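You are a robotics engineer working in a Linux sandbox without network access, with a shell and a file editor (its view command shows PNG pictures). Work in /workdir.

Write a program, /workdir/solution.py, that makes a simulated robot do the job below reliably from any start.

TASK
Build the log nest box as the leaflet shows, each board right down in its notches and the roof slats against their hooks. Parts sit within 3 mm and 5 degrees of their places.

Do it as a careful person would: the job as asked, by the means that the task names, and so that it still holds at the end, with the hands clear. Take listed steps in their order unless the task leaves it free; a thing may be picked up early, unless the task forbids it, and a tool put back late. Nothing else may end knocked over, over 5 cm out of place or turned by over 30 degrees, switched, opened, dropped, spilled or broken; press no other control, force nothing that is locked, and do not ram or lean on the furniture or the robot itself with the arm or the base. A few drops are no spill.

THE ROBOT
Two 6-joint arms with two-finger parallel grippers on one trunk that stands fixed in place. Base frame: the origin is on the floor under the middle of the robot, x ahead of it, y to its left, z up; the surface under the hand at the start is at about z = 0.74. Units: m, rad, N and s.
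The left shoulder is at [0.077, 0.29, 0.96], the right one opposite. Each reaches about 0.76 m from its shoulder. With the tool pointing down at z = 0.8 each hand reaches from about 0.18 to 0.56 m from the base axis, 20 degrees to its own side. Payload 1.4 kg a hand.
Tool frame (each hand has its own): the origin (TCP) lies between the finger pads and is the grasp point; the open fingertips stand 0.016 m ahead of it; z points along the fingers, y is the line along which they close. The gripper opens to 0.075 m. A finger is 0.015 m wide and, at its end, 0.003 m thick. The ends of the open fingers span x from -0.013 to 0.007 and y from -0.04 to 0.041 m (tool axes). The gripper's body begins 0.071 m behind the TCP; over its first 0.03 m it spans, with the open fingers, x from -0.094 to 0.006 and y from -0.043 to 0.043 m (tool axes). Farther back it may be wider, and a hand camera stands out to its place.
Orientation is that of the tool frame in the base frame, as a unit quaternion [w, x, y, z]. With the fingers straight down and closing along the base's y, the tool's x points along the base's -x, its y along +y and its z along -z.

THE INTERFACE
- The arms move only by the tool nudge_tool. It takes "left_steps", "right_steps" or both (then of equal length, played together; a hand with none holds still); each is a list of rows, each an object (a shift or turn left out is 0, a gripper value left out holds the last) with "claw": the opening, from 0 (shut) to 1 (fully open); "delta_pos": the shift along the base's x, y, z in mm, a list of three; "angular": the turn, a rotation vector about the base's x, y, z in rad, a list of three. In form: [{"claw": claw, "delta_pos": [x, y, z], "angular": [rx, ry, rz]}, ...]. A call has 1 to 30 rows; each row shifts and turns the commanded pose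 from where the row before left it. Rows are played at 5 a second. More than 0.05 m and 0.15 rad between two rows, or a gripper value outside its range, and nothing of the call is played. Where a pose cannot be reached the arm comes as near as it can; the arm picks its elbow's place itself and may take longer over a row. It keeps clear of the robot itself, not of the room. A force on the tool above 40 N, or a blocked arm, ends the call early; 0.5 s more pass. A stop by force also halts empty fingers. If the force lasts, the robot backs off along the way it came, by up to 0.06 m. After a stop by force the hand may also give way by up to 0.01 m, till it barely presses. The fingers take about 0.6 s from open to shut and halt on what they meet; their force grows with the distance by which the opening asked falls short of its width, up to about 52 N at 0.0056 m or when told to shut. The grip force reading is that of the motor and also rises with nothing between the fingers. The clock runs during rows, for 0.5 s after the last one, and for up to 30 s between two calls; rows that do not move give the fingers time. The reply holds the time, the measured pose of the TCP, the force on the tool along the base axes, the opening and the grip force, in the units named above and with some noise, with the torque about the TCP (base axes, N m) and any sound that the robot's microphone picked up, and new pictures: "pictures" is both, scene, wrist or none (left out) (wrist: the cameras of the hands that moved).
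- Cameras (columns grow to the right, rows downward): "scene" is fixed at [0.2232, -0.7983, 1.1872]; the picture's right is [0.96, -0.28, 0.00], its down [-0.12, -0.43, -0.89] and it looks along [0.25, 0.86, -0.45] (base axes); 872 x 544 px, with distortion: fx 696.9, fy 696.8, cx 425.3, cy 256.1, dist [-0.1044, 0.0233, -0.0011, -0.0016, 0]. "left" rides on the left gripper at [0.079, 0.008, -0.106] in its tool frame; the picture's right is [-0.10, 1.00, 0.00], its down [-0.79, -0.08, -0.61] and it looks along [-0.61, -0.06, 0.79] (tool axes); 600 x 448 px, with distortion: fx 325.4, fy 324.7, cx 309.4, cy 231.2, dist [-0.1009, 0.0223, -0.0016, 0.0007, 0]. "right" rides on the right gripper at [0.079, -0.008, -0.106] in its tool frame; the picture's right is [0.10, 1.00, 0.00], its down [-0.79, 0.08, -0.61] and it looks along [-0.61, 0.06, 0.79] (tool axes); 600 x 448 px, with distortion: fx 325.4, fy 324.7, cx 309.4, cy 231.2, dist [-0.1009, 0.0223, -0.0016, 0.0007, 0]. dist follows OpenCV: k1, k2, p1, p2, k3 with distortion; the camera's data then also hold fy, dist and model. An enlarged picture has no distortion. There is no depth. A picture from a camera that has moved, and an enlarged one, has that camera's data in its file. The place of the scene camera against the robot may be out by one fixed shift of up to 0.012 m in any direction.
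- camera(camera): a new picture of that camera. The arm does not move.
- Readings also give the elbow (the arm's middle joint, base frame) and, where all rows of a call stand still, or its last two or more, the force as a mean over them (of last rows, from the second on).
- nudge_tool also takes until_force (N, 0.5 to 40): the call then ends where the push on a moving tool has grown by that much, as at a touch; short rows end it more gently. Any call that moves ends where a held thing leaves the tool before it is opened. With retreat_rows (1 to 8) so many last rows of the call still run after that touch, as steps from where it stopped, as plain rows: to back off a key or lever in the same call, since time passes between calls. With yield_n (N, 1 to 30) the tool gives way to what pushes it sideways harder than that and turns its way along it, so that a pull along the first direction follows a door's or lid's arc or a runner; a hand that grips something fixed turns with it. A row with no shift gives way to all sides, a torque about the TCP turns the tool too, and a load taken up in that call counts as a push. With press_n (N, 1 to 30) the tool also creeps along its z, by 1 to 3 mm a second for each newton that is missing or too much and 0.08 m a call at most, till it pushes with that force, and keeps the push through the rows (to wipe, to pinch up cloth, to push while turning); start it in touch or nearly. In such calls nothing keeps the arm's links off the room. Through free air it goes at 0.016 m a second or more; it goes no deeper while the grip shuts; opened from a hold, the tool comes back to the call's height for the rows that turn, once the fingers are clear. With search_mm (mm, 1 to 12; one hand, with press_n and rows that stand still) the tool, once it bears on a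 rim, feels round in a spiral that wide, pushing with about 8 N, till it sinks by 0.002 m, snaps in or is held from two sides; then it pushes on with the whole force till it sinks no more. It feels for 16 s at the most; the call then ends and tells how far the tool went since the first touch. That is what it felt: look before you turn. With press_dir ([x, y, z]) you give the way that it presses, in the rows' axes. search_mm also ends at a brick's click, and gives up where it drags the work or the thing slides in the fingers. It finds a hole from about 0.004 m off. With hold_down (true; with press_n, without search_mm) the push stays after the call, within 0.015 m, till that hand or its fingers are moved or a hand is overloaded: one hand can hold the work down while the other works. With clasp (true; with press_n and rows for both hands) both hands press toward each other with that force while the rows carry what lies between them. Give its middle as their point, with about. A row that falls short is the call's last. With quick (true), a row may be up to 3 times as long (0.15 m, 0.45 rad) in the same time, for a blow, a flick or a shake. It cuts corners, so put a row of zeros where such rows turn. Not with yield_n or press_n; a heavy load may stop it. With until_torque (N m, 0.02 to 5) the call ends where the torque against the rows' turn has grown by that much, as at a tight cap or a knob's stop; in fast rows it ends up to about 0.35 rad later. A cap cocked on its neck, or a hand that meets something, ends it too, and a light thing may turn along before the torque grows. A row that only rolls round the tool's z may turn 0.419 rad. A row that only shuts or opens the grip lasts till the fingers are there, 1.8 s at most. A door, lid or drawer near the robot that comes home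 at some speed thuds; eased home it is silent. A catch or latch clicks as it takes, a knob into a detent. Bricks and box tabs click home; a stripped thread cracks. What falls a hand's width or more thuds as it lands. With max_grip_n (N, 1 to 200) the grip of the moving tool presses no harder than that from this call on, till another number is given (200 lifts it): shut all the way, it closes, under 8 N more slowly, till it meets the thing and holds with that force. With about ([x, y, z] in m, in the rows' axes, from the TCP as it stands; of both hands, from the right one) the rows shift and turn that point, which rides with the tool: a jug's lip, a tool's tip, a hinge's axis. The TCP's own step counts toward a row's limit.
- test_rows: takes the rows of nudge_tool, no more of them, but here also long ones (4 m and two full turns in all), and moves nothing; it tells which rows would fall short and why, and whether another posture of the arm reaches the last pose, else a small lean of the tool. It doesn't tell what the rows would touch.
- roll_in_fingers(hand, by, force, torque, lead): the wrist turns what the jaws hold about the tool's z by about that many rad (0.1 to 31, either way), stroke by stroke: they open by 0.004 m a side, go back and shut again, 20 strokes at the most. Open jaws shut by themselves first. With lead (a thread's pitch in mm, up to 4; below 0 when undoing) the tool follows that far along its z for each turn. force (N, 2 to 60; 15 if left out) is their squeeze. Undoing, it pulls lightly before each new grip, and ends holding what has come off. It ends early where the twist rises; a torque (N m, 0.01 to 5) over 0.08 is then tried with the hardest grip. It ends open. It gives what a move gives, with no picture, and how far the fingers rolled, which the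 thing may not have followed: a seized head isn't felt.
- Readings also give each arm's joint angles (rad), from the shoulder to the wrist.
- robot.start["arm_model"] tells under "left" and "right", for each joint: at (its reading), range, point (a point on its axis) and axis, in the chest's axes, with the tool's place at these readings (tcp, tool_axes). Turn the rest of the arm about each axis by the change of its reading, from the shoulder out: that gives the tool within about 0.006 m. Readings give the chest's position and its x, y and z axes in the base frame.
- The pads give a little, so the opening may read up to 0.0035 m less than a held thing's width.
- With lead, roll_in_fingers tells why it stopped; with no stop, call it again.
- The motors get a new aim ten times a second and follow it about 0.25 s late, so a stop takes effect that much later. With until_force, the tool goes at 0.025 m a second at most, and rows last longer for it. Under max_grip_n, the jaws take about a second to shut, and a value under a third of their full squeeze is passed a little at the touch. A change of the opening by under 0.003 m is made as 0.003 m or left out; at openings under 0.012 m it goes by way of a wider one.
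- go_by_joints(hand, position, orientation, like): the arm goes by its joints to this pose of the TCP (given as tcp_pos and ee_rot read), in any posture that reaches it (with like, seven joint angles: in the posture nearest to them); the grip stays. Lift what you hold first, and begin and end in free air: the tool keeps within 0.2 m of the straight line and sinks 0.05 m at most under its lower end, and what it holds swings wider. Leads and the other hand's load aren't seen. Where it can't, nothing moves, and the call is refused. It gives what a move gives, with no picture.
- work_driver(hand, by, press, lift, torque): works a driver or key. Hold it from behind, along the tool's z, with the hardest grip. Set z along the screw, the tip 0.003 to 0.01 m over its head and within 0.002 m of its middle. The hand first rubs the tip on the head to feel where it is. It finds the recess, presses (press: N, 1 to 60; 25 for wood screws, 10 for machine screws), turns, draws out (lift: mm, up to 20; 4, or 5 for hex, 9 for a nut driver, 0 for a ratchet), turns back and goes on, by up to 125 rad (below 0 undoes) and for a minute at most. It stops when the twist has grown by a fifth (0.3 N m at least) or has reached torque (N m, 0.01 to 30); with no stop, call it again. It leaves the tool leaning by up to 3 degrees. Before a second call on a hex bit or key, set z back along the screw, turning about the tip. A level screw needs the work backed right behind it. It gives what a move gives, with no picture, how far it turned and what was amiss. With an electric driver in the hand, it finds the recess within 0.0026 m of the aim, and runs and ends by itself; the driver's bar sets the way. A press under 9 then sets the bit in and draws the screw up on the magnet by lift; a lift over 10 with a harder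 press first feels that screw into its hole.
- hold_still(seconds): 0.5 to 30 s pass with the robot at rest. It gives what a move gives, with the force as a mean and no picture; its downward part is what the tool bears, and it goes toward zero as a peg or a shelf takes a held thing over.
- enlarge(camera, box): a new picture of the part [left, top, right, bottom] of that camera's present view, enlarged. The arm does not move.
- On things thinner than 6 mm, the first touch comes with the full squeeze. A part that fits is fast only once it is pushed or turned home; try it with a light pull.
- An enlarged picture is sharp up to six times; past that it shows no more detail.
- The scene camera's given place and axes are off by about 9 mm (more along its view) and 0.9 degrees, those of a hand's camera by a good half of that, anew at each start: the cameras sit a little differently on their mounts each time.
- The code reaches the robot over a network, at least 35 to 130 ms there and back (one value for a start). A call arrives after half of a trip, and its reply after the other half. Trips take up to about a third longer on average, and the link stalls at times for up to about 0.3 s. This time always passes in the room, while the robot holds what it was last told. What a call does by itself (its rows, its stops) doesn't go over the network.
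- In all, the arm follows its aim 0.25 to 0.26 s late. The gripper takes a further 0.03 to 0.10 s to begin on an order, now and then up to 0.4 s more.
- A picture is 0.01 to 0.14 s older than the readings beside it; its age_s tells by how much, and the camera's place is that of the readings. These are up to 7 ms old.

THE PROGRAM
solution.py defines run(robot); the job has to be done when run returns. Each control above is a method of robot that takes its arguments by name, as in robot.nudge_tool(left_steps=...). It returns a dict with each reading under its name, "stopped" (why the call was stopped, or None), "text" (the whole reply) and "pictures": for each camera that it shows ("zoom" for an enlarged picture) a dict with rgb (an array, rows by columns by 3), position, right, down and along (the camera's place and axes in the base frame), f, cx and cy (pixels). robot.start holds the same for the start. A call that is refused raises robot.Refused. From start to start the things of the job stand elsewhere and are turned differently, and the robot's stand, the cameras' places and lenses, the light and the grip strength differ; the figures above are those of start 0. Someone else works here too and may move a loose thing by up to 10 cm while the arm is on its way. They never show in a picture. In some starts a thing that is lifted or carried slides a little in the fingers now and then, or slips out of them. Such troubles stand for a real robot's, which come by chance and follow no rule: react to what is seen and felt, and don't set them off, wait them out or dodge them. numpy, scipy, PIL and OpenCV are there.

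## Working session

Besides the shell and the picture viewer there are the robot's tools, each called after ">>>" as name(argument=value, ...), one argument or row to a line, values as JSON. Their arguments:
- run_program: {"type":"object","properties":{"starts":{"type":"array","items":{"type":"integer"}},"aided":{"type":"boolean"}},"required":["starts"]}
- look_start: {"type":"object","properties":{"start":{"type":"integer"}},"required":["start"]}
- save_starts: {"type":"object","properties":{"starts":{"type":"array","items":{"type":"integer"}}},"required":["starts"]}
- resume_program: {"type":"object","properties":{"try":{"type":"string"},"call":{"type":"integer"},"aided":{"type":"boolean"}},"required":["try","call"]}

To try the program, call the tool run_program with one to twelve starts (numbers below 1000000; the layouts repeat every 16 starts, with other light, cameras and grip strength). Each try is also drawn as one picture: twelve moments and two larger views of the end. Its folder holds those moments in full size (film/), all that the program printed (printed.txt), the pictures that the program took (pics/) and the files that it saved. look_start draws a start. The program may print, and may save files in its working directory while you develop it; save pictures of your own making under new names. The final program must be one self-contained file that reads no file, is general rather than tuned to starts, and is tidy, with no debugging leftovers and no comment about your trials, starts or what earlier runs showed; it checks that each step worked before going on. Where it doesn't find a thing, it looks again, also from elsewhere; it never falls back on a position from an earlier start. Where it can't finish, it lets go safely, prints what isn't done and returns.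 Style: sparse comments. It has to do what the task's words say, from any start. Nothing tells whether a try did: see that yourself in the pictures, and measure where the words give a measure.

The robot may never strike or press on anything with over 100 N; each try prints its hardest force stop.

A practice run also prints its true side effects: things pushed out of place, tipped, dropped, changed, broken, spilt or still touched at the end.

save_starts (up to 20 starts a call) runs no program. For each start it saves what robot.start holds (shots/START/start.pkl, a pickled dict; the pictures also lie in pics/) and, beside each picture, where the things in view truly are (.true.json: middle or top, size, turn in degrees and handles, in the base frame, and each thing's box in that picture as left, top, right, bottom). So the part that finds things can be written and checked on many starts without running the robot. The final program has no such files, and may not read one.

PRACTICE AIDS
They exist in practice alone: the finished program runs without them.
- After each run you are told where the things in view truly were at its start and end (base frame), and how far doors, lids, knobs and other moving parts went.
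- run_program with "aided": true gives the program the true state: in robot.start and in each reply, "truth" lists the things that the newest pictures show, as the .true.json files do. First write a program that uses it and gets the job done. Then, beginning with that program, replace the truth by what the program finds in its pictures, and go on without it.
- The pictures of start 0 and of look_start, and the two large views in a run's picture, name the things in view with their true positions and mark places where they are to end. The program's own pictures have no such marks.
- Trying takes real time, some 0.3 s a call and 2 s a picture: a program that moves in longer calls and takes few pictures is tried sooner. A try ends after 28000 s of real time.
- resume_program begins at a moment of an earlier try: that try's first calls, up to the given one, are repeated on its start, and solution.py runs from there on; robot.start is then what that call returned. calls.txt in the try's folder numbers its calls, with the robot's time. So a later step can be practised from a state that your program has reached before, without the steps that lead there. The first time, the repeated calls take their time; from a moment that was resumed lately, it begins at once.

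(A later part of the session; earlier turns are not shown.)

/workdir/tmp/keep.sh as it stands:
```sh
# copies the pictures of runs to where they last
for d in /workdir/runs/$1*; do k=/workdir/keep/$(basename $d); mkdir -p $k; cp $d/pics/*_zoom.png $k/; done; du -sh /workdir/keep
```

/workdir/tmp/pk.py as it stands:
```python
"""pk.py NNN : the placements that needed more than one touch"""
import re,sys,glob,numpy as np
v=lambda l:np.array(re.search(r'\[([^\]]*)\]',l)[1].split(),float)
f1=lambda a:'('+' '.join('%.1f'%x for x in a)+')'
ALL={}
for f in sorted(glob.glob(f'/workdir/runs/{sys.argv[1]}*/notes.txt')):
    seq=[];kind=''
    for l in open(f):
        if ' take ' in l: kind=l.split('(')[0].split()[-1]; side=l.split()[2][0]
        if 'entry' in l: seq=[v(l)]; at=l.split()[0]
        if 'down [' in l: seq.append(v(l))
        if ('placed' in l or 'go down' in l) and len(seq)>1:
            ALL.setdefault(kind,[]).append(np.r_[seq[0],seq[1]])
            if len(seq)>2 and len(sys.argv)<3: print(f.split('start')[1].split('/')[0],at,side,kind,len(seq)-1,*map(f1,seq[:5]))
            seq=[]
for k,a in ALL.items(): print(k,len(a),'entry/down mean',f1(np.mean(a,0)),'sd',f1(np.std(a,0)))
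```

>>> run_program(
  starts=[59,66,65,68,69,70,71,72,73,74,75,76],
  aided=true,
)

```text
start 59: the program ran to its end; ended at 948 s after 643 calls; force stops 0; side effects: none; picture: runs/033_start59/film.png
truly, at the start (base frame, m): nest box floor middle [0.476, -0.09, 0.767], turned -121.0 degrees; notched wall board middle [0.391, 0.119, 0.77], turned -7.0 degrees; notched wall board middle [0.562, 0.098, 0.77], turned -7.0 degrees; notched wall board middle [0.397, 0.164, 0.77], turned -7.0 degrees; notched wall board middle [0.568, 0.143, 0.77], turned -7.0 degrees; notched wall board middle [0.402, 0.209, 0.77], turned -7.0 degrees; notched wall board middle [0.573, 0.188, 0.77], turned -7.0 degrees; notched wall board middle [0.408, 0.253, 0.77], turned -7.0 degrees; notched wall board middle [0.578, 0.233, 0.77], turned -7.0 degrees; notched wall board middle [0.413, 0.298, 0.77], turned -7.0 degrees; notched wall board middle [0.584, 0.277, 0.77], turned -7.0 degrees; entrance gable middle [0.331, -0.397, 0.781], turned -7.0 degrees; plain gable middle [0.498, -0.417, 0.781], turned -7.0 degrees; green roof slat middle [0.35, -0.228, 0.757], turned -97.0 degrees; green roof slat middle [0.519, -0.249, 0.757], turned -97.0 degrees; green roof slat middle [0.341, -0.308, 0.757], turned -97.0 degrees
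truly, at the end (base frame, m): nest box floor middle [0.47, -0.044, 0.767], turned -98.0 degrees; notched wall board middle [0.522, -0.051, 0.805], turned 82.0 degrees; notched wall board middle [0.478, 0.007, 0.785], turned -8.0 degrees; notched wall board middle [0.522, -0.051, 0.845], turned 82.0 degrees; notched wall board middle [0.419, -0.037, 0.805], turned -98.0 degrees; notched wall board middle [0.478, 0.008, 0.825], turned -8.0 degrees; notched wall board middle [0.463, -0.096, 0.785], turned -8.0 degrees; notched wall board middle [0.419, -0.037, 0.845], turned -98.0 degrees; notched wall board middle [0.464, -0.095, 0.825], turned -8.0 degrees; notched wall board middle [0.464, -0.096, 0.864], turned -7.0 degrees; notched wall board middle [0.478, 0.007, 0.864], turned -7.0 degrees; entrance gable middle [0.522, -0.051, 0.896], turned 83.0 degrees; plain gable middle [0.419, -0.038, 0.896], turned 83.0 degrees; green roof slat middle [0.463, -0.102, 0.895], turned -97.0 degrees; green roof slat middle [0.478, 0.013, 0.895], turned 83.0 degrees; green roof slat middle [0.469, -0.072, 0.917], turned -97.0 degrees
no wall board can be taken
the ridge would not go down
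The nest box is built.
calls 643, real 2400 s, in calls 2118 s

start 66: the program ran to its end; ended at 859 s after 650 calls; force stops 0; side effects: none; picture: runs/033_start66/film.png
truly, at the start (base frame, m): nest box floor middle [0.418, -0.092, 0.767], turned -169.0 degrees; notched wall board middle [0.311, 0.106, 0.77], turned -8.0 degrees; notched wall board middle [0.482, 0.081, 0.77], turned -8.0 degrees; notched wall board middle [0.318, 0.15, 0.77], turned -8.0 degrees; notched wall board middle [0.488, 0.125, 0.77], turned -8.0 degrees; notched wall board middle [0.324, 0.195, 0.77], turned -8.0 degrees; notched wall board middle [0.495, 0.17, 0.77], turned -8.0 degrees; notched wall board middle [0.331, 0.239, 0.77], turned -8.0 degrees; notched wall board middle [0.501, 0.214, 0.77], turned -8.0 degrees; notched wall board middle [0.338, 0.284, 0.77], turned -8.0 degrees; notched wall board middle [0.508, 0.259, 0.77], turned -8.0 degrees; entrance gable middle [0.238, -0.409, 0.781], turned -8.0 degrees; plain gable middle [0.404, -0.433, 0.781], turned -8.0 degrees; green roof slat middle [0.268, -0.216, 0.757], turned -92.0 degrees; green roof slat middle [0.43, -0.265, 0.757], turned -98.0 degrees; green roof slat middle [0.25, -0.32, 0.757], turned -98.0 degrees
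truly, at the end (base frame, m): nest box floor middle [0.414, -0.073, 0.767], turned 150.0 degrees; notched wall board middle [0.459, -0.098, 0.864], turned 60.0 degrees; notched wall board middle [0.459, -0.099, 0.785], turned 60.0 degrees; notched wall board middle [0.459, -0.098, 0.825], turned -120.0 degrees; notched wall board middle [0.388, -0.118, 0.805], turned 150.0 degrees; notched wall board middle [0.369, -0.047, 0.785], turned 60.0 degrees; notched wall board middle [0.44, -0.028, 0.805], turned -30.0 degrees; notched wall board middle [0.369, -0.046, 0.825], turned -120.0 degrees; notched wall board middle [0.44, -0.027, 0.845], turned -30.0 degrees; notched wall board middle [0.369, -0.046, 0.864], turned -120.0 degrees; notched wall board middle [0.388, -0.117, 0.845], turned -30.0 degrees; entrance gable middle [0.439, -0.027, 0.896], turned 150.0 degrees; plain gable middle [0.387, -0.117, 0.896], turned -30.0 degrees; green roof slat middle [0.389, -0.06, 0.917], turned -30.0 degrees; green roof slat middle [0.464, -0.101, 0.895], turned -30.0 degrees; green roof slat middle [0.363, -0.043, 0.895], turned -30.0 degrees
a wall board slipped out of the left hand
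a ridge slipped out of the right hand
the ridge would not go down
The nest box is built.
calls 650, real 2292 s, in calls 2000 s

start 65: the program ran to its end; ended at 883 s after 644 calls; force stops 0; side effects: none; picture: runs/033_start65/film.png
truly, at the start (base frame, m): nest box floor middle [0.432, -0.012, 0.767], turned -87.0 degrees; notched wall board middle [0.302, 0.156, 0.77], turned 3.0 degrees; notched wall board middle [0.587, 0.104, 0.752], turned 76.0 degrees; notched wall board middle [0.299, 0.201, 0.77], turned 3.0 degrees; notched wall board middle [0.471, 0.21, 0.77], turned 3.0 degrees; notched wall board middle [0.297, 0.246, 0.77], turned 3.0 degrees; notched wall board middle [0.469, 0.255, 0.77], turned 3.0 degrees; notched wall board middle [0.295, 0.291, 0.77], turned 3.0 degrees; notched wall board middle [0.466, 0.3, 0.77], turned 3.0 degrees; notched wall board middle [0.292, 0.336, 0.77], turned 3.0 degrees; notched wall board middle [0.464, 0.345, 0.77], turned 3.0 degrees; entrance gable middle [0.331, -0.363, 0.781], turned 3.0 degrees; plain gable middle [0.499, -0.354, 0.781], turned 3.0 degrees; green roof slat middle [0.321, -0.193, 0.757], turned -87.0 degrees; green roof slat middle [0.491, -0.184, 0.757], turned -87.0 degrees; green roof slat middle [0.325, -0.273, 0.757], turned -87.0 degrees
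truly, at the end (base frame, m): nest box floor middle [0.432, -0.013, 0.767], turned -87.0 degrees; notched wall board middle [0.485, -0.01, 0.845], turned 93.0 degrees; notched wall board middle [0.43, 0.039, 0.785], turned 3.0 degrees; notched wall board middle [0.381, -0.016, 0.805], turned -87.0 degrees; notched wall board middle [0.436, -0.065, 0.785], turned 3.0 degrees; notched wall board middle [0.43, 0.039, 0.825], turned 4.0 degrees; notched wall board middle [0.485, -0.01, 0.805], turned -87.0 degrees; notched wall board middle [0.382, -0.017, 0.845], turned -87.0 degrees; notched wall board middle [0.436, -0.065, 0.825], turned 4.0 degrees; notched wall board middle [0.431, 0.039, 0.864], turned 4.0 degrees; notched wall board middle [0.437, -0.065, 0.864], turned 4.0 degrees; entrance gable middle [0.486, -0.01, 0.896], turned -86.0 degrees; plain gable middle [0.382, -0.017, 0.896], turned 94.0 degrees; green roof slat middle [0.438, -0.071, 0.895], turned -86.0 degrees; green roof slat middle [0.429, 0.044, 0.895], turned 94.0 degrees; green roof slat middle [0.436, -0.04, 0.917], turned -86.0 degrees
the ridge would not go down
the ridge would not go down
The nest box is built.
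calls 644, real 2455 s, in calls 2168 s

start 68: the program ran to its end; ended at 934 s after 680 calls; force stops 0; side effects: none; picture: runs/033_start68/film.png
truly, at the start (base frame, m): nest box floor middle [0.434, -0.074, 0.767], turned -99.0 degrees; notched wall board middle [0.341, 0.117, 0.77], turned -9.0 degrees; notched wall board middle [0.511, 0.091, 0.77], turned -9.0 degrees; notched wall board middle [0.347, 0.161, 0.77], turned -9.0 degrees; notched wall board middle [0.518, 0.136, 0.77], turned -9.0 degrees; notched wall board middle [0.354, 0.206, 0.77], turned -9.0 degrees; notched wall board middle [0.524, 0.18, 0.77], turned -9.0 degrees; notched wall board middle [0.361, 0.25, 0.77], turned -9.0 degrees; notched wall board middle [0.531, 0.225, 0.77], turned -9.0 degrees; notched wall board middle [0.368, 0.295, 0.77], turned -9.0 degrees; notched wall board middle [0.538, 0.269, 0.77], turned -9.0 degrees; entrance gable middle [0.264, -0.397, 0.781], turned -9.0 degrees; plain gable middle [0.431, -0.423, 0.781], turned -9.0 degrees; green roof slat middle [0.289, -0.229, 0.757], turned -99.0 degrees; green roof slat middle [0.457, -0.255, 0.757], turned -99.0 degrees; green roof slat middle [0.277, -0.308, 0.757], turned -99.0 degrees
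truly, at the end (base frame, m): nest box floor middle [0.4, -0.093, 0.767], turned -98.0 degrees; notched wall board middle [0.453, -0.101, 0.845], turned 82.0 degrees; notched wall board middle [0.408, -0.042, 0.785], turned -7.0 degrees; notched wall board middle [0.349, -0.087, 0.805], turned -97.0 degrees; notched wall board middle [0.394, -0.145, 0.785], turned -8.0 degrees; notched wall board middle [0.408, -0.042, 0.825], turned -8.0 degrees; notched wall board middle [0.452, -0.1, 0.805], turned -97.0 degrees; notched wall board middle [0.35, -0.087, 0.845], turned -97.0 degrees; notched wall board middle [0.394, -0.145, 0.825], turned -8.0 degrees; notched wall board middle [0.395, -0.146, 0.864], turned -7.0 degrees; notched wall board middle [0.408, -0.042, 0.864], turned -7.0 degrees; entrance gable middle [0.35, -0.088, 0.896], turned 83.0 degrees; plain gable middle [0.453, -0.101, 0.896], turned 83.0 degrees; green roof slat middle [0.409, -0.036, 0.895], turned -97.0 degrees; green roof slat middle [0.394, -0.152, 0.895], turned -97.0 degrees; green roof slat middle [0.404, -0.067, 0.917], turned -97.0 degrees
the ridge would not go down
The nest box is built.
calls 680, real 2353 s, in calls 2038 s

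start 69: the program ran to its end; ended at 722 s after 512 calls; force stops 0; side effects: none; picture: runs/033_start69/film.png
truly, at the start (base frame, m): nest box floor middle [0.413, -0.022, 0.767], turned -160.0 degrees; notched wall board middle [0.316, 0.165, 0.77], turned -3.0 degrees; notched wall board middle [0.488, 0.156, 0.77], turned -3.0 degrees; notched wall board middle [0.318, 0.21, 0.77], turned -3.0 degrees; notched wall board middle [0.49, 0.201, 0.77], turned -3.0 degrees; notched wall board middle [0.321, 0.255, 0.77], turned -3.0 degrees; notched wall board middle [0.492, 0.246, 0.77], turned -3.0 degrees; notched wall board middle [0.323, 0.299, 0.77], turned -3.0 degrees; notched wall board middle [0.495, 0.291, 0.77], turned -3.0 degrees; notched wall board middle [0.325, 0.344, 0.77], turned -3.0 degrees; notched wall board middle [0.497, 0.336, 0.77], turned -3.0 degrees; entrance gable middle [0.293, -0.355, 0.781], turned -3.0 degrees; plain gable middle [0.461, -0.363, 0.781], turned -3.0 degrees; green roof slat middle [0.3, -0.185, 0.757], turned -93.0 degrees; green roof slat middle [0.47, -0.193, 0.757], turned -93.0 degrees; green roof slat middle [0.296, -0.265, 0.757], turned -93.0 degrees
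truly, at the end (base frame, m): nest box floor middle [0.407, -0.046, 0.767], turned -90.0 degrees; notched wall board middle [0.407, 0.005, 0.785], turned -1.0 degrees; notched wall board middle [0.407, -0.099, 0.785], turned -1.0 degrees; notched wall board middle [0.355, -0.046, 0.805], turned -90.0 degrees; notched wall board middle [0.459, -0.047, 0.805], turned -90.0 degrees; notched wall board middle [0.408, 0.005, 0.825], turned -1.0 degrees; notched wall board middle [0.407, -0.099, 0.825], turned -1.0 degrees; notched wall board middle [0.355, -0.046, 0.845], turned -91.0 degrees; notched wall board middle [0.459, -0.047, 0.845], turned -91.0 degrees; notched wall board middle [0.408, 0.005, 0.864], turned 0.0 degrees; notched wall board middle [0.407, -0.099, 0.864], turned 0.0 degrees; entrance gable middle [0.355, -0.046, 0.896], turned 89.0 degrees; plain gable middle [0.459, -0.047, 0.896], turned 89.0 degrees; green roof slat middle [0.408, 0.011, 0.895], turned 89.0 degrees; green roof slat middle [0.407, -0.105, 0.895], turned -91.0 degrees; green roof slat middle [0.408, -0.02, 0.917], turned -91.0 degrees
a wall board slipped out of the left hand
The nest box is built.
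calls 512, real 1814 s, in calls 1546 s

start 70: the program ran to its end; ended at 683 s after 529 calls; force stops 0; side effects: none; picture: runs/033_start70/film.png
truly, at the start (base frame, m): nest box floor middle [0.46, -0.041, 0.767], turned -48.0 degrees; notched wall board middle [0.356, 0.166, 0.77], turned -7.0 degrees; notched wall board middle [0.527, 0.144, 0.77], turned -7.0 degrees; notched wall board middle [0.362, 0.211, 0.77], turned -7.0 degrees; notched wall board middle [0.533, 0.189, 0.77], turned -7.0 degrees; notched wall board middle [0.368, 0.256, 0.77], turned -7.0 degrees; notched wall board middle [0.538, 0.233, 0.77], turned -7.0 degrees; notched wall board middle [0.374, 0.3, 0.77], turned -7.0 degrees; notched wall board middle [0.544, 0.278, 0.77], turned -7.0 degrees; notched wall board middle [0.38, 0.345, 0.77], turned -7.0 degrees; notched wall board middle [0.55, 0.323, 0.77], turned -7.0 degrees; entrance gable middle [0.29, -0.349, 0.781], turned -7.0 degrees; plain gable middle [0.457, -0.371, 0.781], turned -7.0 degrees; green roof slat middle [0.311, -0.181, 0.757], turned -97.0 degrees; green roof slat middle [0.48, -0.203, 0.757], turned -97.0 degrees; green roof slat middle [0.301, -0.26, 0.757], turned -97.0 degrees
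truly, at the end (base frame, m): nest box floor middle [0.438, 0.001, 0.767], turned -105.0 degrees; notched wall board middle [0.489, -0.013, 0.845], turned 75.0 degrees; notched wall board middle [0.452, 0.051, 0.785], turned -15.0 degrees; notched wall board middle [0.389, 0.014, 0.805], turned -105.0 degrees; notched wall board middle [0.425, -0.049, 0.785], turned -15.0 degrees; notched wall board middle [0.388, 0.014, 0.845], turned -105.0 degrees; notched wall board middle [0.452, 0.051, 0.825], turned -15.0 degrees; notched wall board middle [0.489, -0.013, 0.805], turned -105.0 degrees; notched wall board middle [0.425, -0.05, 0.825], turned -15.0 degrees; notched wall board middle [0.452, 0.05, 0.864], turned -15.0 degrees; notched wall board middle [0.425, -0.05, 0.864], turned -15.0 degrees; entrance gable middle [0.388, 0.013, 0.896], turned 75.0 degrees; plain gable middle [0.489, -0.014, 0.896], turned 75.0 degrees; green roof slat middle [0.452, 0.056, 0.895], turned -105.0 degrees; green roof slat middle [0.423, -0.056, 0.895], turned -105.0 degrees; green roof slat middle [0.444, 0.026, 0.917], turned -105.0 degrees
the floor has moved
The nest box is built.
calls 529, real 1783 s, in calls 1517 s

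start 71: the program ran to its end; ended at 734 s after 535 calls; force stops 0; side effects: none; picture: runs/033_start71/film.png
truly, at the start (base frame, m): nest box floor middle [0.414, 0.0, 0.767], turned 91.0 degrees; notched wall board middle [0.299, 0.153, 0.77], turned -2.0 degrees; notched wall board middle [0.471, 0.146, 0.77], turned -2.0 degrees; notched wall board middle [0.301, 0.198, 0.77], turned -2.0 degrees; notched wall board middle [0.473, 0.191, 0.77], turned -2.0 degrees; notched wall board middle [0.303, 0.243, 0.77], turned -2.0 degrees; notched wall board middle [0.475, 0.236, 0.77], turned -2.0 degrees; notched wall board middle [0.305, 0.288, 0.77], turned -2.0 degrees; notched wall board middle [0.476, 0.281, 0.77], turned -2.0 degrees; notched wall board middle [0.306, 0.333, 0.77], turned -2.0 degrees; notched wall board middle [0.478, 0.326, 0.77], turned -2.0 degrees; entrance gable middle [0.282, -0.367, 0.781], turned -2.0 degrees; plain gable middle [0.45, -0.373, 0.781], turned -2.0 degrees; green roof slat middle [0.287, -0.197, 0.757], turned -92.0 degrees; green roof slat middle [0.457, -0.204, 0.757], turned -92.0 degrees; green roof slat middle [0.284, -0.277, 0.757], turned -92.0 degrees
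truly, at the end (base frame, m): nest box floor middle [0.414, 0.0, 0.767], turned 91.0 degrees; notched wall board middle [0.413, 0.052, 0.785], turned 1.0 degrees; notched wall board middle [0.414, -0.052, 0.785], turned 1.0 degrees; notched wall board middle [0.362, -0.001, 0.805], turned -89.0 degrees; notched wall board middle [0.466, 0.0, 0.805], turned -89.0 degrees; notched wall board middle [0.413, 0.051, 0.825], turned 1.0 degrees; notched wall board middle [0.415, -0.053, 0.825], turned 1.0 degrees; notched wall board middle [0.362, -0.002, 0.845], turned -89.0 degrees; notched wall board middle [0.466, 0.0, 0.845], turned -89.0 degrees; notched wall board middle [0.413, 0.051, 0.864], turned 1.0 degrees; notched wall board middle [0.415, -0.053, 0.864], turned 1.0 degrees; entrance gable middle [0.362, -0.002, 0.896], turned 91.0 degrees; plain gable middle [0.466, 0.001, 0.896], turned 91.0 degrees; green roof slat middle [0.413, 0.058, 0.895], turned 91.0 degrees; green roof slat middle [0.415, -0.059, 0.895], turned -89.0 degrees; green roof slat middle [0.413, 0.026, 0.917], turned -89.0 degrees
The nest box is built.
calls 535, real 1864 s, in calls 1596 s

start 72: the program ran to its end; ended at 632 s after 497 calls; force stops 0; side effects: none; picture: runs/033_start72/film.png
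truly, at the start (base frame, m): nest box floor middle [0.433, 0.222, 0.767], turned 109.0 degrees; notched wall board middle [0.297, 0.367, 0.77], turned 13.0 degrees; notched wall board middle [0.465, 0.405, 0.77], turned 13.0 degrees; notched wall board middle [0.287, 0.411, 0.77], turned 13.0 degrees; notched wall board middle [0.455, 0.449, 0.77], turned 13.0 degrees; notched wall board middle [0.277, 0.455, 0.77], turned 13.0 degrees; notched wall board middle [0.445, 0.493, 0.77], turned 13.0 degrees; notched wall board middle [0.267, 0.499, 0.77], turned 13.0 degrees; notched wall board middle [0.435, 0.537, 0.77], turned 13.0 degrees; notched wall board middle [0.258, 0.543, 0.77], turned 13.0 degrees; notched wall board middle [0.425, 0.581, 0.77], turned 13.0 degrees; entrance gable middle [0.414, -0.14, 0.781], turned 13.0 degrees; plain gable middle [0.578, -0.103, 0.781], turned 13.0 degrees; green roof slat middle [0.376, 0.026, 0.757], turned -77.0 degrees; green roof slat middle [0.541, 0.063, 0.757], turned -77.0 degrees; green roof slat middle [0.393, -0.052, 0.757], turned -77.0 degrees
truly, at the end (base frame, m): nest box floor middle [0.433, 0.222, 0.767], turned 109.0 degrees; notched wall board middle [0.416, 0.271, 0.785], turned 18.0 degrees; notched wall board middle [0.45, 0.173, 0.785], turned 18.0 degrees; notched wall board middle [0.384, 0.205, 0.805], turned -71.0 degrees; notched wall board middle [0.483, 0.238, 0.805], turned -71.0 degrees; notched wall board middle [0.417, 0.271, 0.825], turned 19.0 degrees; notched wall board middle [0.45, 0.173, 0.825], turned 19.0 degrees; notched wall board middle [0.483, 0.238, 0.845], turned -71.0 degrees; notched wall board middle [0.385, 0.205, 0.845], turned -71.0 degrees; notched wall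 board middle [0.417, 0.271, 0.864], turned 19.0 degrees; notched wall board middle [0.45, 0.172, 0.864], turned 19.0 degrees; entrance gable middle [0.483, 0.238, 0.896], turned -72.0 degrees; plain gable middle [0.384, 0.205, 0.896], turned 108.0 degrees; green roof slat middle [0.423, 0.247, 0.917], turned -72.0 degrees; green roof slat middle [0.414, 0.276, 0.895], turned -72.0 degrees; green roof slat middle [0.441, 0.195, 0.917], turned -72.0 degrees
the fingers missed the roof slat
the roof slat is not where it was
The nest box is built.
calls 497, real 1599 s, in calls 1363 s

start 73: the program ran to its end; ended at 781 s after 582 calls; force stops 0; side effects: none; picture: runs/033_start73/film.png
truly, at the start (base frame, m): nest box floor middle [0.416, -0.029, 0.767], turned -84.0 degrees; notched wall board middle [0.276, 0.132, 0.77], turned 6.0 degrees; notched wall board middle [0.447, 0.151, 0.77], turned 6.0 degrees; notched wall board middle [0.271, 0.176, 0.77], turned 6.0 degrees; notched wall board middle [0.442, 0.195, 0.77], turned 6.0 degrees; notched wall board middle [0.266, 0.221, 0.77], turned 6.0 degrees; notched wall board middle [0.437, 0.24, 0.77], turned 6.0 degrees; notched wall board middle [0.261, 0.266, 0.77], turned 6.0 degrees; notched wall board middle [0.432, 0.285, 0.77], turned 6.0 degrees; notched wall board middle [0.256, 0.311, 0.77], turned 6.0 degrees; notched wall board middle [0.427, 0.33, 0.77], turned 6.0 degrees; entrance gable middle [0.336, -0.385, 0.781], turned 6.0 degrees; plain gable middle [0.503, -0.366, 0.781], turned 6.0 degrees; green roof slat middle [0.316, -0.216, 0.757], turned -84.0 degrees; green roof slat middle [0.485, -0.197, 0.757], turned -84.0 degrees; green roof slat middle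 [0.324, -0.326, 0.757], turned -94.0 degrees
truly, at the end (base frame, m): nest box floor middle [0.416, -0.029, 0.767], turned -84.0 degrees; notched wall board middle [0.422, -0.081, 0.825], turned 6.0 degrees; notched wall board middle [0.422, -0.081, 0.785], turned 6.0 degrees; notched wall board middle [0.41, 0.023, 0.785], turned 6.0 degrees; notched wall board middle [0.468, -0.024, 0.805], turned -84.0 degrees; notched wall board middle [0.365, -0.035, 0.805], turned -83.0 degrees; notched wall board middle [0.422, -0.081, 0.864], turned 6.0 degrees; notched wall board middle [0.411, 0.022, 0.825], turned 6.0 degrees; notched wall board middle [0.365, -0.035, 0.845], turned -84.0 degrees; notched wall board middle [0.411, 0.022, 0.864], turned 6.0 degrees; notched wall board middle [0.468, -0.024, 0.845], turned -84.0 degrees; entrance gable middle [0.365, -0.035, 0.896], turned 96.0 degrees; plain gable middle [0.468, -0.024, 0.896], turned 96.0 degrees; green roof slat middle [0.41, 0.028, 0.895], turned -84.0 degrees; green roof slat middle [0.423, -0.087, 0.895], turned -84.0 degrees; green roof slat middle [0.419, -0.056, 0.917], turned -84.0 degrees
The nest box is built.
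calls 582, real 1912 s, in calls 1635 s

start 74: the program ran to its end; ended at 753 s after 549 calls; force stops 0; side effects: none; picture: runs/033_start74/film.png
truly, at the start (base frame, m): nest box floor middle [0.43, -0.06, 0.767], turned 5.0 degrees; notched wall board middle [0.307, 0.154, 0.77], turned 1.0 degrees; notched wall board middle [0.553, 0.101, 0.77], turned -6.0 degrees; notched wall board middle [0.307, 0.199, 0.77], turned 1.0 degrees; notched wall board middle [0.479, 0.201, 0.77], turned 1.0 degrees; notched wall board middle [0.306, 0.244, 0.77], turned 1.0 degrees; notched wall board middle [0.478, 0.246, 0.77], turned 1.0 degrees; notched wall board middle [0.306, 0.289, 0.77], turned 1.0 degrees; notched wall board middle [0.478, 0.291, 0.77], turned 1.0 degrees; notched wall board middle [0.305, 0.334, 0.77], turned 1.0 degrees; notched wall board middle [0.477, 0.336, 0.77], turned 1.0 degrees; entrance gable middle [0.314, -0.366, 0.781], turned 1.0 degrees; plain gable middle [0.482, -0.364, 0.781], turned 1.0 degrees; green roof slat middle [0.311, -0.196, 0.757], turned -89.0 degrees; green roof slat middle [0.479, -0.209, 0.757], turned -93.0 degrees; green roof slat middle [0.312, -0.276, 0.757], turned -89.0 degrees
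truly, at the end (base frame, m): nest box floor middle [0.416, -0.076, 0.767], turned 90.0 degrees; notched wall board middle [0.416, -0.129, 0.864], turned 179.0 degrees; notched wall board middle [0.416, -0.128, 0.785], turned -1.0 degrees; notched wall board middle [0.417, -0.024, 0.785], turned -1.0 degrees; notched wall board middle [0.468, -0.077, 0.805], turned -91.0 degrees; notched wall board middle [0.364, -0.076, 0.805], turned -91.0 degrees; notched wall board middle [0.416, -0.129, 0.825], turned -1.0 degrees; notched wall board middle [0.417, -0.025, 0.825], turned -1.0 degrees; notched wall board middle [0.468, -0.078, 0.845], turned -91.0 degrees; notched wall board middle [0.365, -0.076, 0.845], turned -91.0 degrees; notched wall board middle [0.418, -0.025, 0.864], turned -1.0 degrees; entrance gable middle [0.365, -0.076, 0.896], turned 89.0 degrees; plain gable middle [0.469, -0.078, 0.896], turned 89.0 degrees; green roof slat middle [0.417, -0.019, 0.895], turned 89.0 degrees; green roof slat middle [0.415, -0.136, 0.895], turned -91.0 degrees; green roof slat middle [0.416, -0.104, 0.917], turned -91.0 degrees
The nest box is built.
calls 549, real 1900 s, in calls 1619 s

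start 75: the program ran to its end; ended at 746 s after 525 calls; force stops 0; side effects: none; picture: runs/033_start75/film.png
truly, at the start (base frame, m): nest box floor middle [0.476, -0.09, 0.767], turned -121.0 degrees; notched wall board middle [0.391, 0.119, 0.77], turned -7.0 degrees; notched wall board middle [0.562, 0.098, 0.77], turned -7.0 degrees; notched wall board middle [0.397, 0.164, 0.77], turned -7.0 degrees; notched wall board middle [0.568, 0.143, 0.77], turned -7.0 degrees; notched wall board middle [0.402, 0.209, 0.77], turned -7.0 degrees; notched wall board middle [0.573, 0.188, 0.77], turned -7.0 degrees; notched wall board middle [0.408, 0.253, 0.77], turned -7.0 degrees; notched wall board middle [0.578, 0.233, 0.77], turned -7.0 degrees; notched wall board middle [0.413, 0.298, 0.77], turned -7.0 degrees; notched wall board middle [0.584, 0.277, 0.77], turned -7.0 degrees; entrance gable middle [0.331, -0.397, 0.781], turned -7.0 degrees; plain gable middle [0.498, -0.417, 0.781], turned -7.0 degrees; green roof slat middle [0.35, -0.228, 0.757], turned -97.0 degrees; green roof slat middle [0.519, -0.249, 0.757], turned -97.0 degrees; green roof slat middle [0.341, -0.308, 0.757], turned -97.0 degrees
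truly, at the end (base frame, m): nest box floor middle [0.476, -0.091, 0.767], turned -121.0 degrees; notched wall board middle [0.521, -0.117, 0.805], turned 59.0 degrees; notched wall board middle [0.45, -0.135, 0.785], turned -31.0 degrees; notched wall board middle [0.521, -0.118, 0.845], turned 59.0 degrees; notched wall board middle [0.503, -0.046, 0.785], turned -31.0 degrees; notched wall board middle [0.432, -0.063, 0.805], turned -121.0 degrees; notched wall board middle [0.45, -0.135, 0.825], turned -31.0 degrees; notched wall board middle [0.432, -0.063, 0.845], turned -121.0 degrees; notched wall board middle [0.504, -0.046, 0.825], turned -31.0 degrees; notched wall board middle [0.45, -0.135, 0.864], turned -31.0 degrees; notched wall board middle [0.504, -0.046, 0.864], turned -31.0 degrees; entrance gable middle [0.432, -0.064, 0.896], turned 59.0 degrees; plain gable middle [0.521, -0.118, 0.896], turned 59.0 degrees; green roof slat middle [0.445, -0.14, 0.895], turned -121.0 degrees; green roof slat middle [0.508, -0.042, 0.895], turned 59.0 degrees; green roof slat middle [0.462, -0.114, 0.917], turned -121.0 degrees
The nest box is built.
calls 525, real 1931 s, in calls 1665 s

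start 76: the program ran to its end; ended at 789 s after 555 calls; force stops 0; side effects: none; picture: runs/033_start76/film.png
truly, at the start (base frame, m): nest box floor middle [0.454, -0.105, 0.767], turned -101.0 degrees; notched wall board middle [0.37, 0.09, 0.77], turned -11.0 degrees; notched wall board middle [0.539, 0.056, 0.77], turned -11.0 degrees; notched wall board middle [0.379, 0.134, 0.77], turned -11.0 degrees; notched wall board middle [0.548, 0.1, 0.77], turned -11.0 degrees; notched wall board middle [0.388, 0.178, 0.77], turned -11.0 degrees; notched wall board middle [0.557, 0.144, 0.77], turned -11.0 degrees; notched wall board middle [0.397, 0.223, 0.77], turned -11.0 degrees; notched wall board middle [0.565, 0.188, 0.77], turned -11.0 degrees; notched wall board middle [0.406, 0.267, 0.77], turned -11.0 degrees; notched wall board middle [0.574, 0.233, 0.77], turned -11.0 degrees; entrance gable middle [0.269, -0.42, 0.781], turned -11.0 degrees; plain gable middle [0.434, -0.453, 0.781], turned -11.0 degrees; green roof slat middle [0.302, -0.253, 0.757], turned -101.0 degrees; green roof slat middle [0.468, -0.287, 0.757], turned -101.0 degrees; green roof slat middle [0.286, -0.331, 0.757], turned -101.0 degrees
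truly, at the end (base frame, m): nest box floor middle [0.454, -0.105, 0.767], turned -101.0 degrees; notched wall board middle [0.506, -0.116, 0.805], turned 78.0 degrees; notched wall board middle [0.465, -0.054, 0.785], turned -12.0 degrees; notched wall board middle [0.506, -0.115, 0.845], turned 78.0 degrees; notched wall board middle [0.404, -0.095, 0.805], turned -102.0 degrees; notched wall board middle [0.444, -0.156, 0.785], turned -12.0 degrees; notched wall board middle [0.465, -0.054, 0.825], turned -12.0 degrees; notched wall board middle [0.444, -0.156, 0.825], turned -12.0 degrees; notched wall board middle [0.404, -0.094, 0.845], turned -102.0 degrees; notched wall board middle [0.445, -0.155, 0.864], turned -12.0 degrees; notched wall board middle [0.466, -0.053, 0.864], turned -12.0 degrees; entrance gable middle [0.404, -0.094, 0.896], turned 78.0 degrees; plain gable middle [0.506, -0.115, 0.896], turned 78.0 degrees; green roof slat middle [0.467, -0.047, 0.895], turned -102.0 degrees; green roof slat middle [0.443, -0.161, 0.895], turned -102.0 degrees; green roof slat middle [0.461, -0.078, 0.917], turned -102.0 degrees
The nest box is built.
calls 555, real 2015 s, in calls 1746 s
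```

```bash
cd /workdir && sh tmp/keep.sh 033; cp -r src tmp/src_033; python tmp/fin.py 033; python tmp/pk.py 033 q; wc -l src/*.py
```

```text
3.1G	/workdir/keep
start59 15 boards 1.3 max 2.8 (-0.4 0.2 -0.4) (1.1 0.4 -0.4) (0.9 -0.3 0.1) (0.3 0.2 -0.3) (2.6 -0.7 0.6) | bel -0.1 0.4 -1.3 1.5 (0.2 0.0 1.5)
start65 15 boards 1.7 max 2.2 (0.1 1.6 -0.4) (1.1 1.4 -0.4) (2.1 -0.3 0.0) (0.2 0.7 -0.6) (1.9 -0.2 0.3) | bel 0.8 0.7 1.2 -0.2 (0.7 -0.4 1.4)
start66 15 boards 1.3 max 1.8 (1.4 -0.4 -0.4) (1.4 -0.3 -0.4) (-0.5 -1.0 0.6) (0.8 0.5 -0.5) (1.3 -1.0 0.8) | bel 1.2 -0.6 1.2 1.7 (-0.0 0.2 1.1)
start68 15 boards 2.0 max 2.0 (0.8 1.2 -0.4) (1.4 1.4 -0.4) (1.3 -1.0 0.5) (-1.1 0.0 -0.1) (-0.2 0.4 -0.1) | bel -0.5 0.5 -0.5 -0.1 (-0.6 0.4 1.7)
start69 15 boards 1.3 max 1.3 (0.4 0.0 -0.4) (-0.1 0.0 -0.4) (0.3 -0.6 0.3) (-0.7 0.4 -0.4) (-0.9 0.4 -0.2) | bel -0.6 0.3 -1.4 -0.9 (-0.5 -0.6 1.4)
start70 15 boards 1.3 max 1.7 (1.2 0.8 -0.4) (1.4 0.2 -0.4) (-0.0 -0.8 0.4) (1.2 0.9 -0.8) (1.1 1.0 -0.6) | bel 0.2 1.1 -0.2 -0.6 (-0.6 1.1 1.1)
start71 15 boards 1.4 max 1.4 (-1.4 -0.1 -0.4) (0.6 -0.1 -0.4) (0.3 -0.2 -0.0) (0.6 -0.8 0.4) (0.6 0.6 -0.3) | bel 0.4 -0.3 -1.1 0.1 (0.3 0.0 1.8)
start72 15 boards 1.1 max 1.6 (-0.2 -0.1 -0.4) (-0.8 -0.4 -0.4) (0.7 0.4 -0.4) (1.5 -0.1 0.2) (-1.2 -0.9 0.7) | bel 1.0 -1.1 1.3 -1.0 (-0.6 0.9 1.3)
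start73 15 boards 1.2 max 1.2 (0.6 0.1 -0.4) (0.2 0.5 -0.4) (0.4 -0.3 0.1) (-0.2 0.4 -0.4) (-0.1 -0.1 0.2) | bel 0.5 0.1 -0.0 0.1 (0.3 -0.7 1.4)
start74 15 boards 1.9 max 2.0 (-0.3 -0.9 -0.4) (-1.4 -0.9 -0.4) (-0.4 0.6 -0.6) (-0.6 -1.6 1.0) (0.1 -0.8 0.7) | bel -0.1 -0.7 0.1 -0.0 (-0.8 0.7 1.4)
start75 15 boards 1.3 max 2.2 (0.4 0.5 -0.4) (-0.0 0.4 -0.4) (-1.3 -0.4 0.2) (-2.2 -0.1 -0.1) (-0.2 -0.4 0.4) | bel -1.2 -1.6 -1.0 -0.1 (0.1 -0.2 1.1)
start76 15 boards 1.9 max 1.9 (-0.6 0.6 -0.4) (-0.9 0.4 -0.4) (-0.0 0.7 -0.6) (-0.8 -1.3 0.8) (-1.1 -0.8 0.7) | bel -0.1 -0.3 -0.6 -0.5 (-0.3 -1.1 1.5)
board 120 entry/down mean (-0.2 0.1 31.6 0.1 -0.0 1.6) sd (1.0 1.5 3.1 0.4 0.4 2.7)
gable 24 entry/down mean (0.3 0.1 31.8 0.2 -0.1 1.7) sd (0.7 1.0 2.9 0.4 0.3 2.3)
slat 48 entry/down mean (0.4 1.2 33.2 0.9 -0.3 1.3) sd (1.7 2.3 2.2 1.1 1.4 1.1)
ridge 17 entry/down mean (-0.5 0.0 28.9 0.3 0.2 6.8) sd (0.7 1.4 2.5 0.7 0.8 4.6)
   175 src/a_kin.py
   180 src/b_shapes.py
   307 src/c_vision.py
    73 src/d_belief.py
   204 src/e_arm.py
   301 src/f_bench.py
   305 src/g_plan.py
   637 src/h_build.py
  2182 total
```

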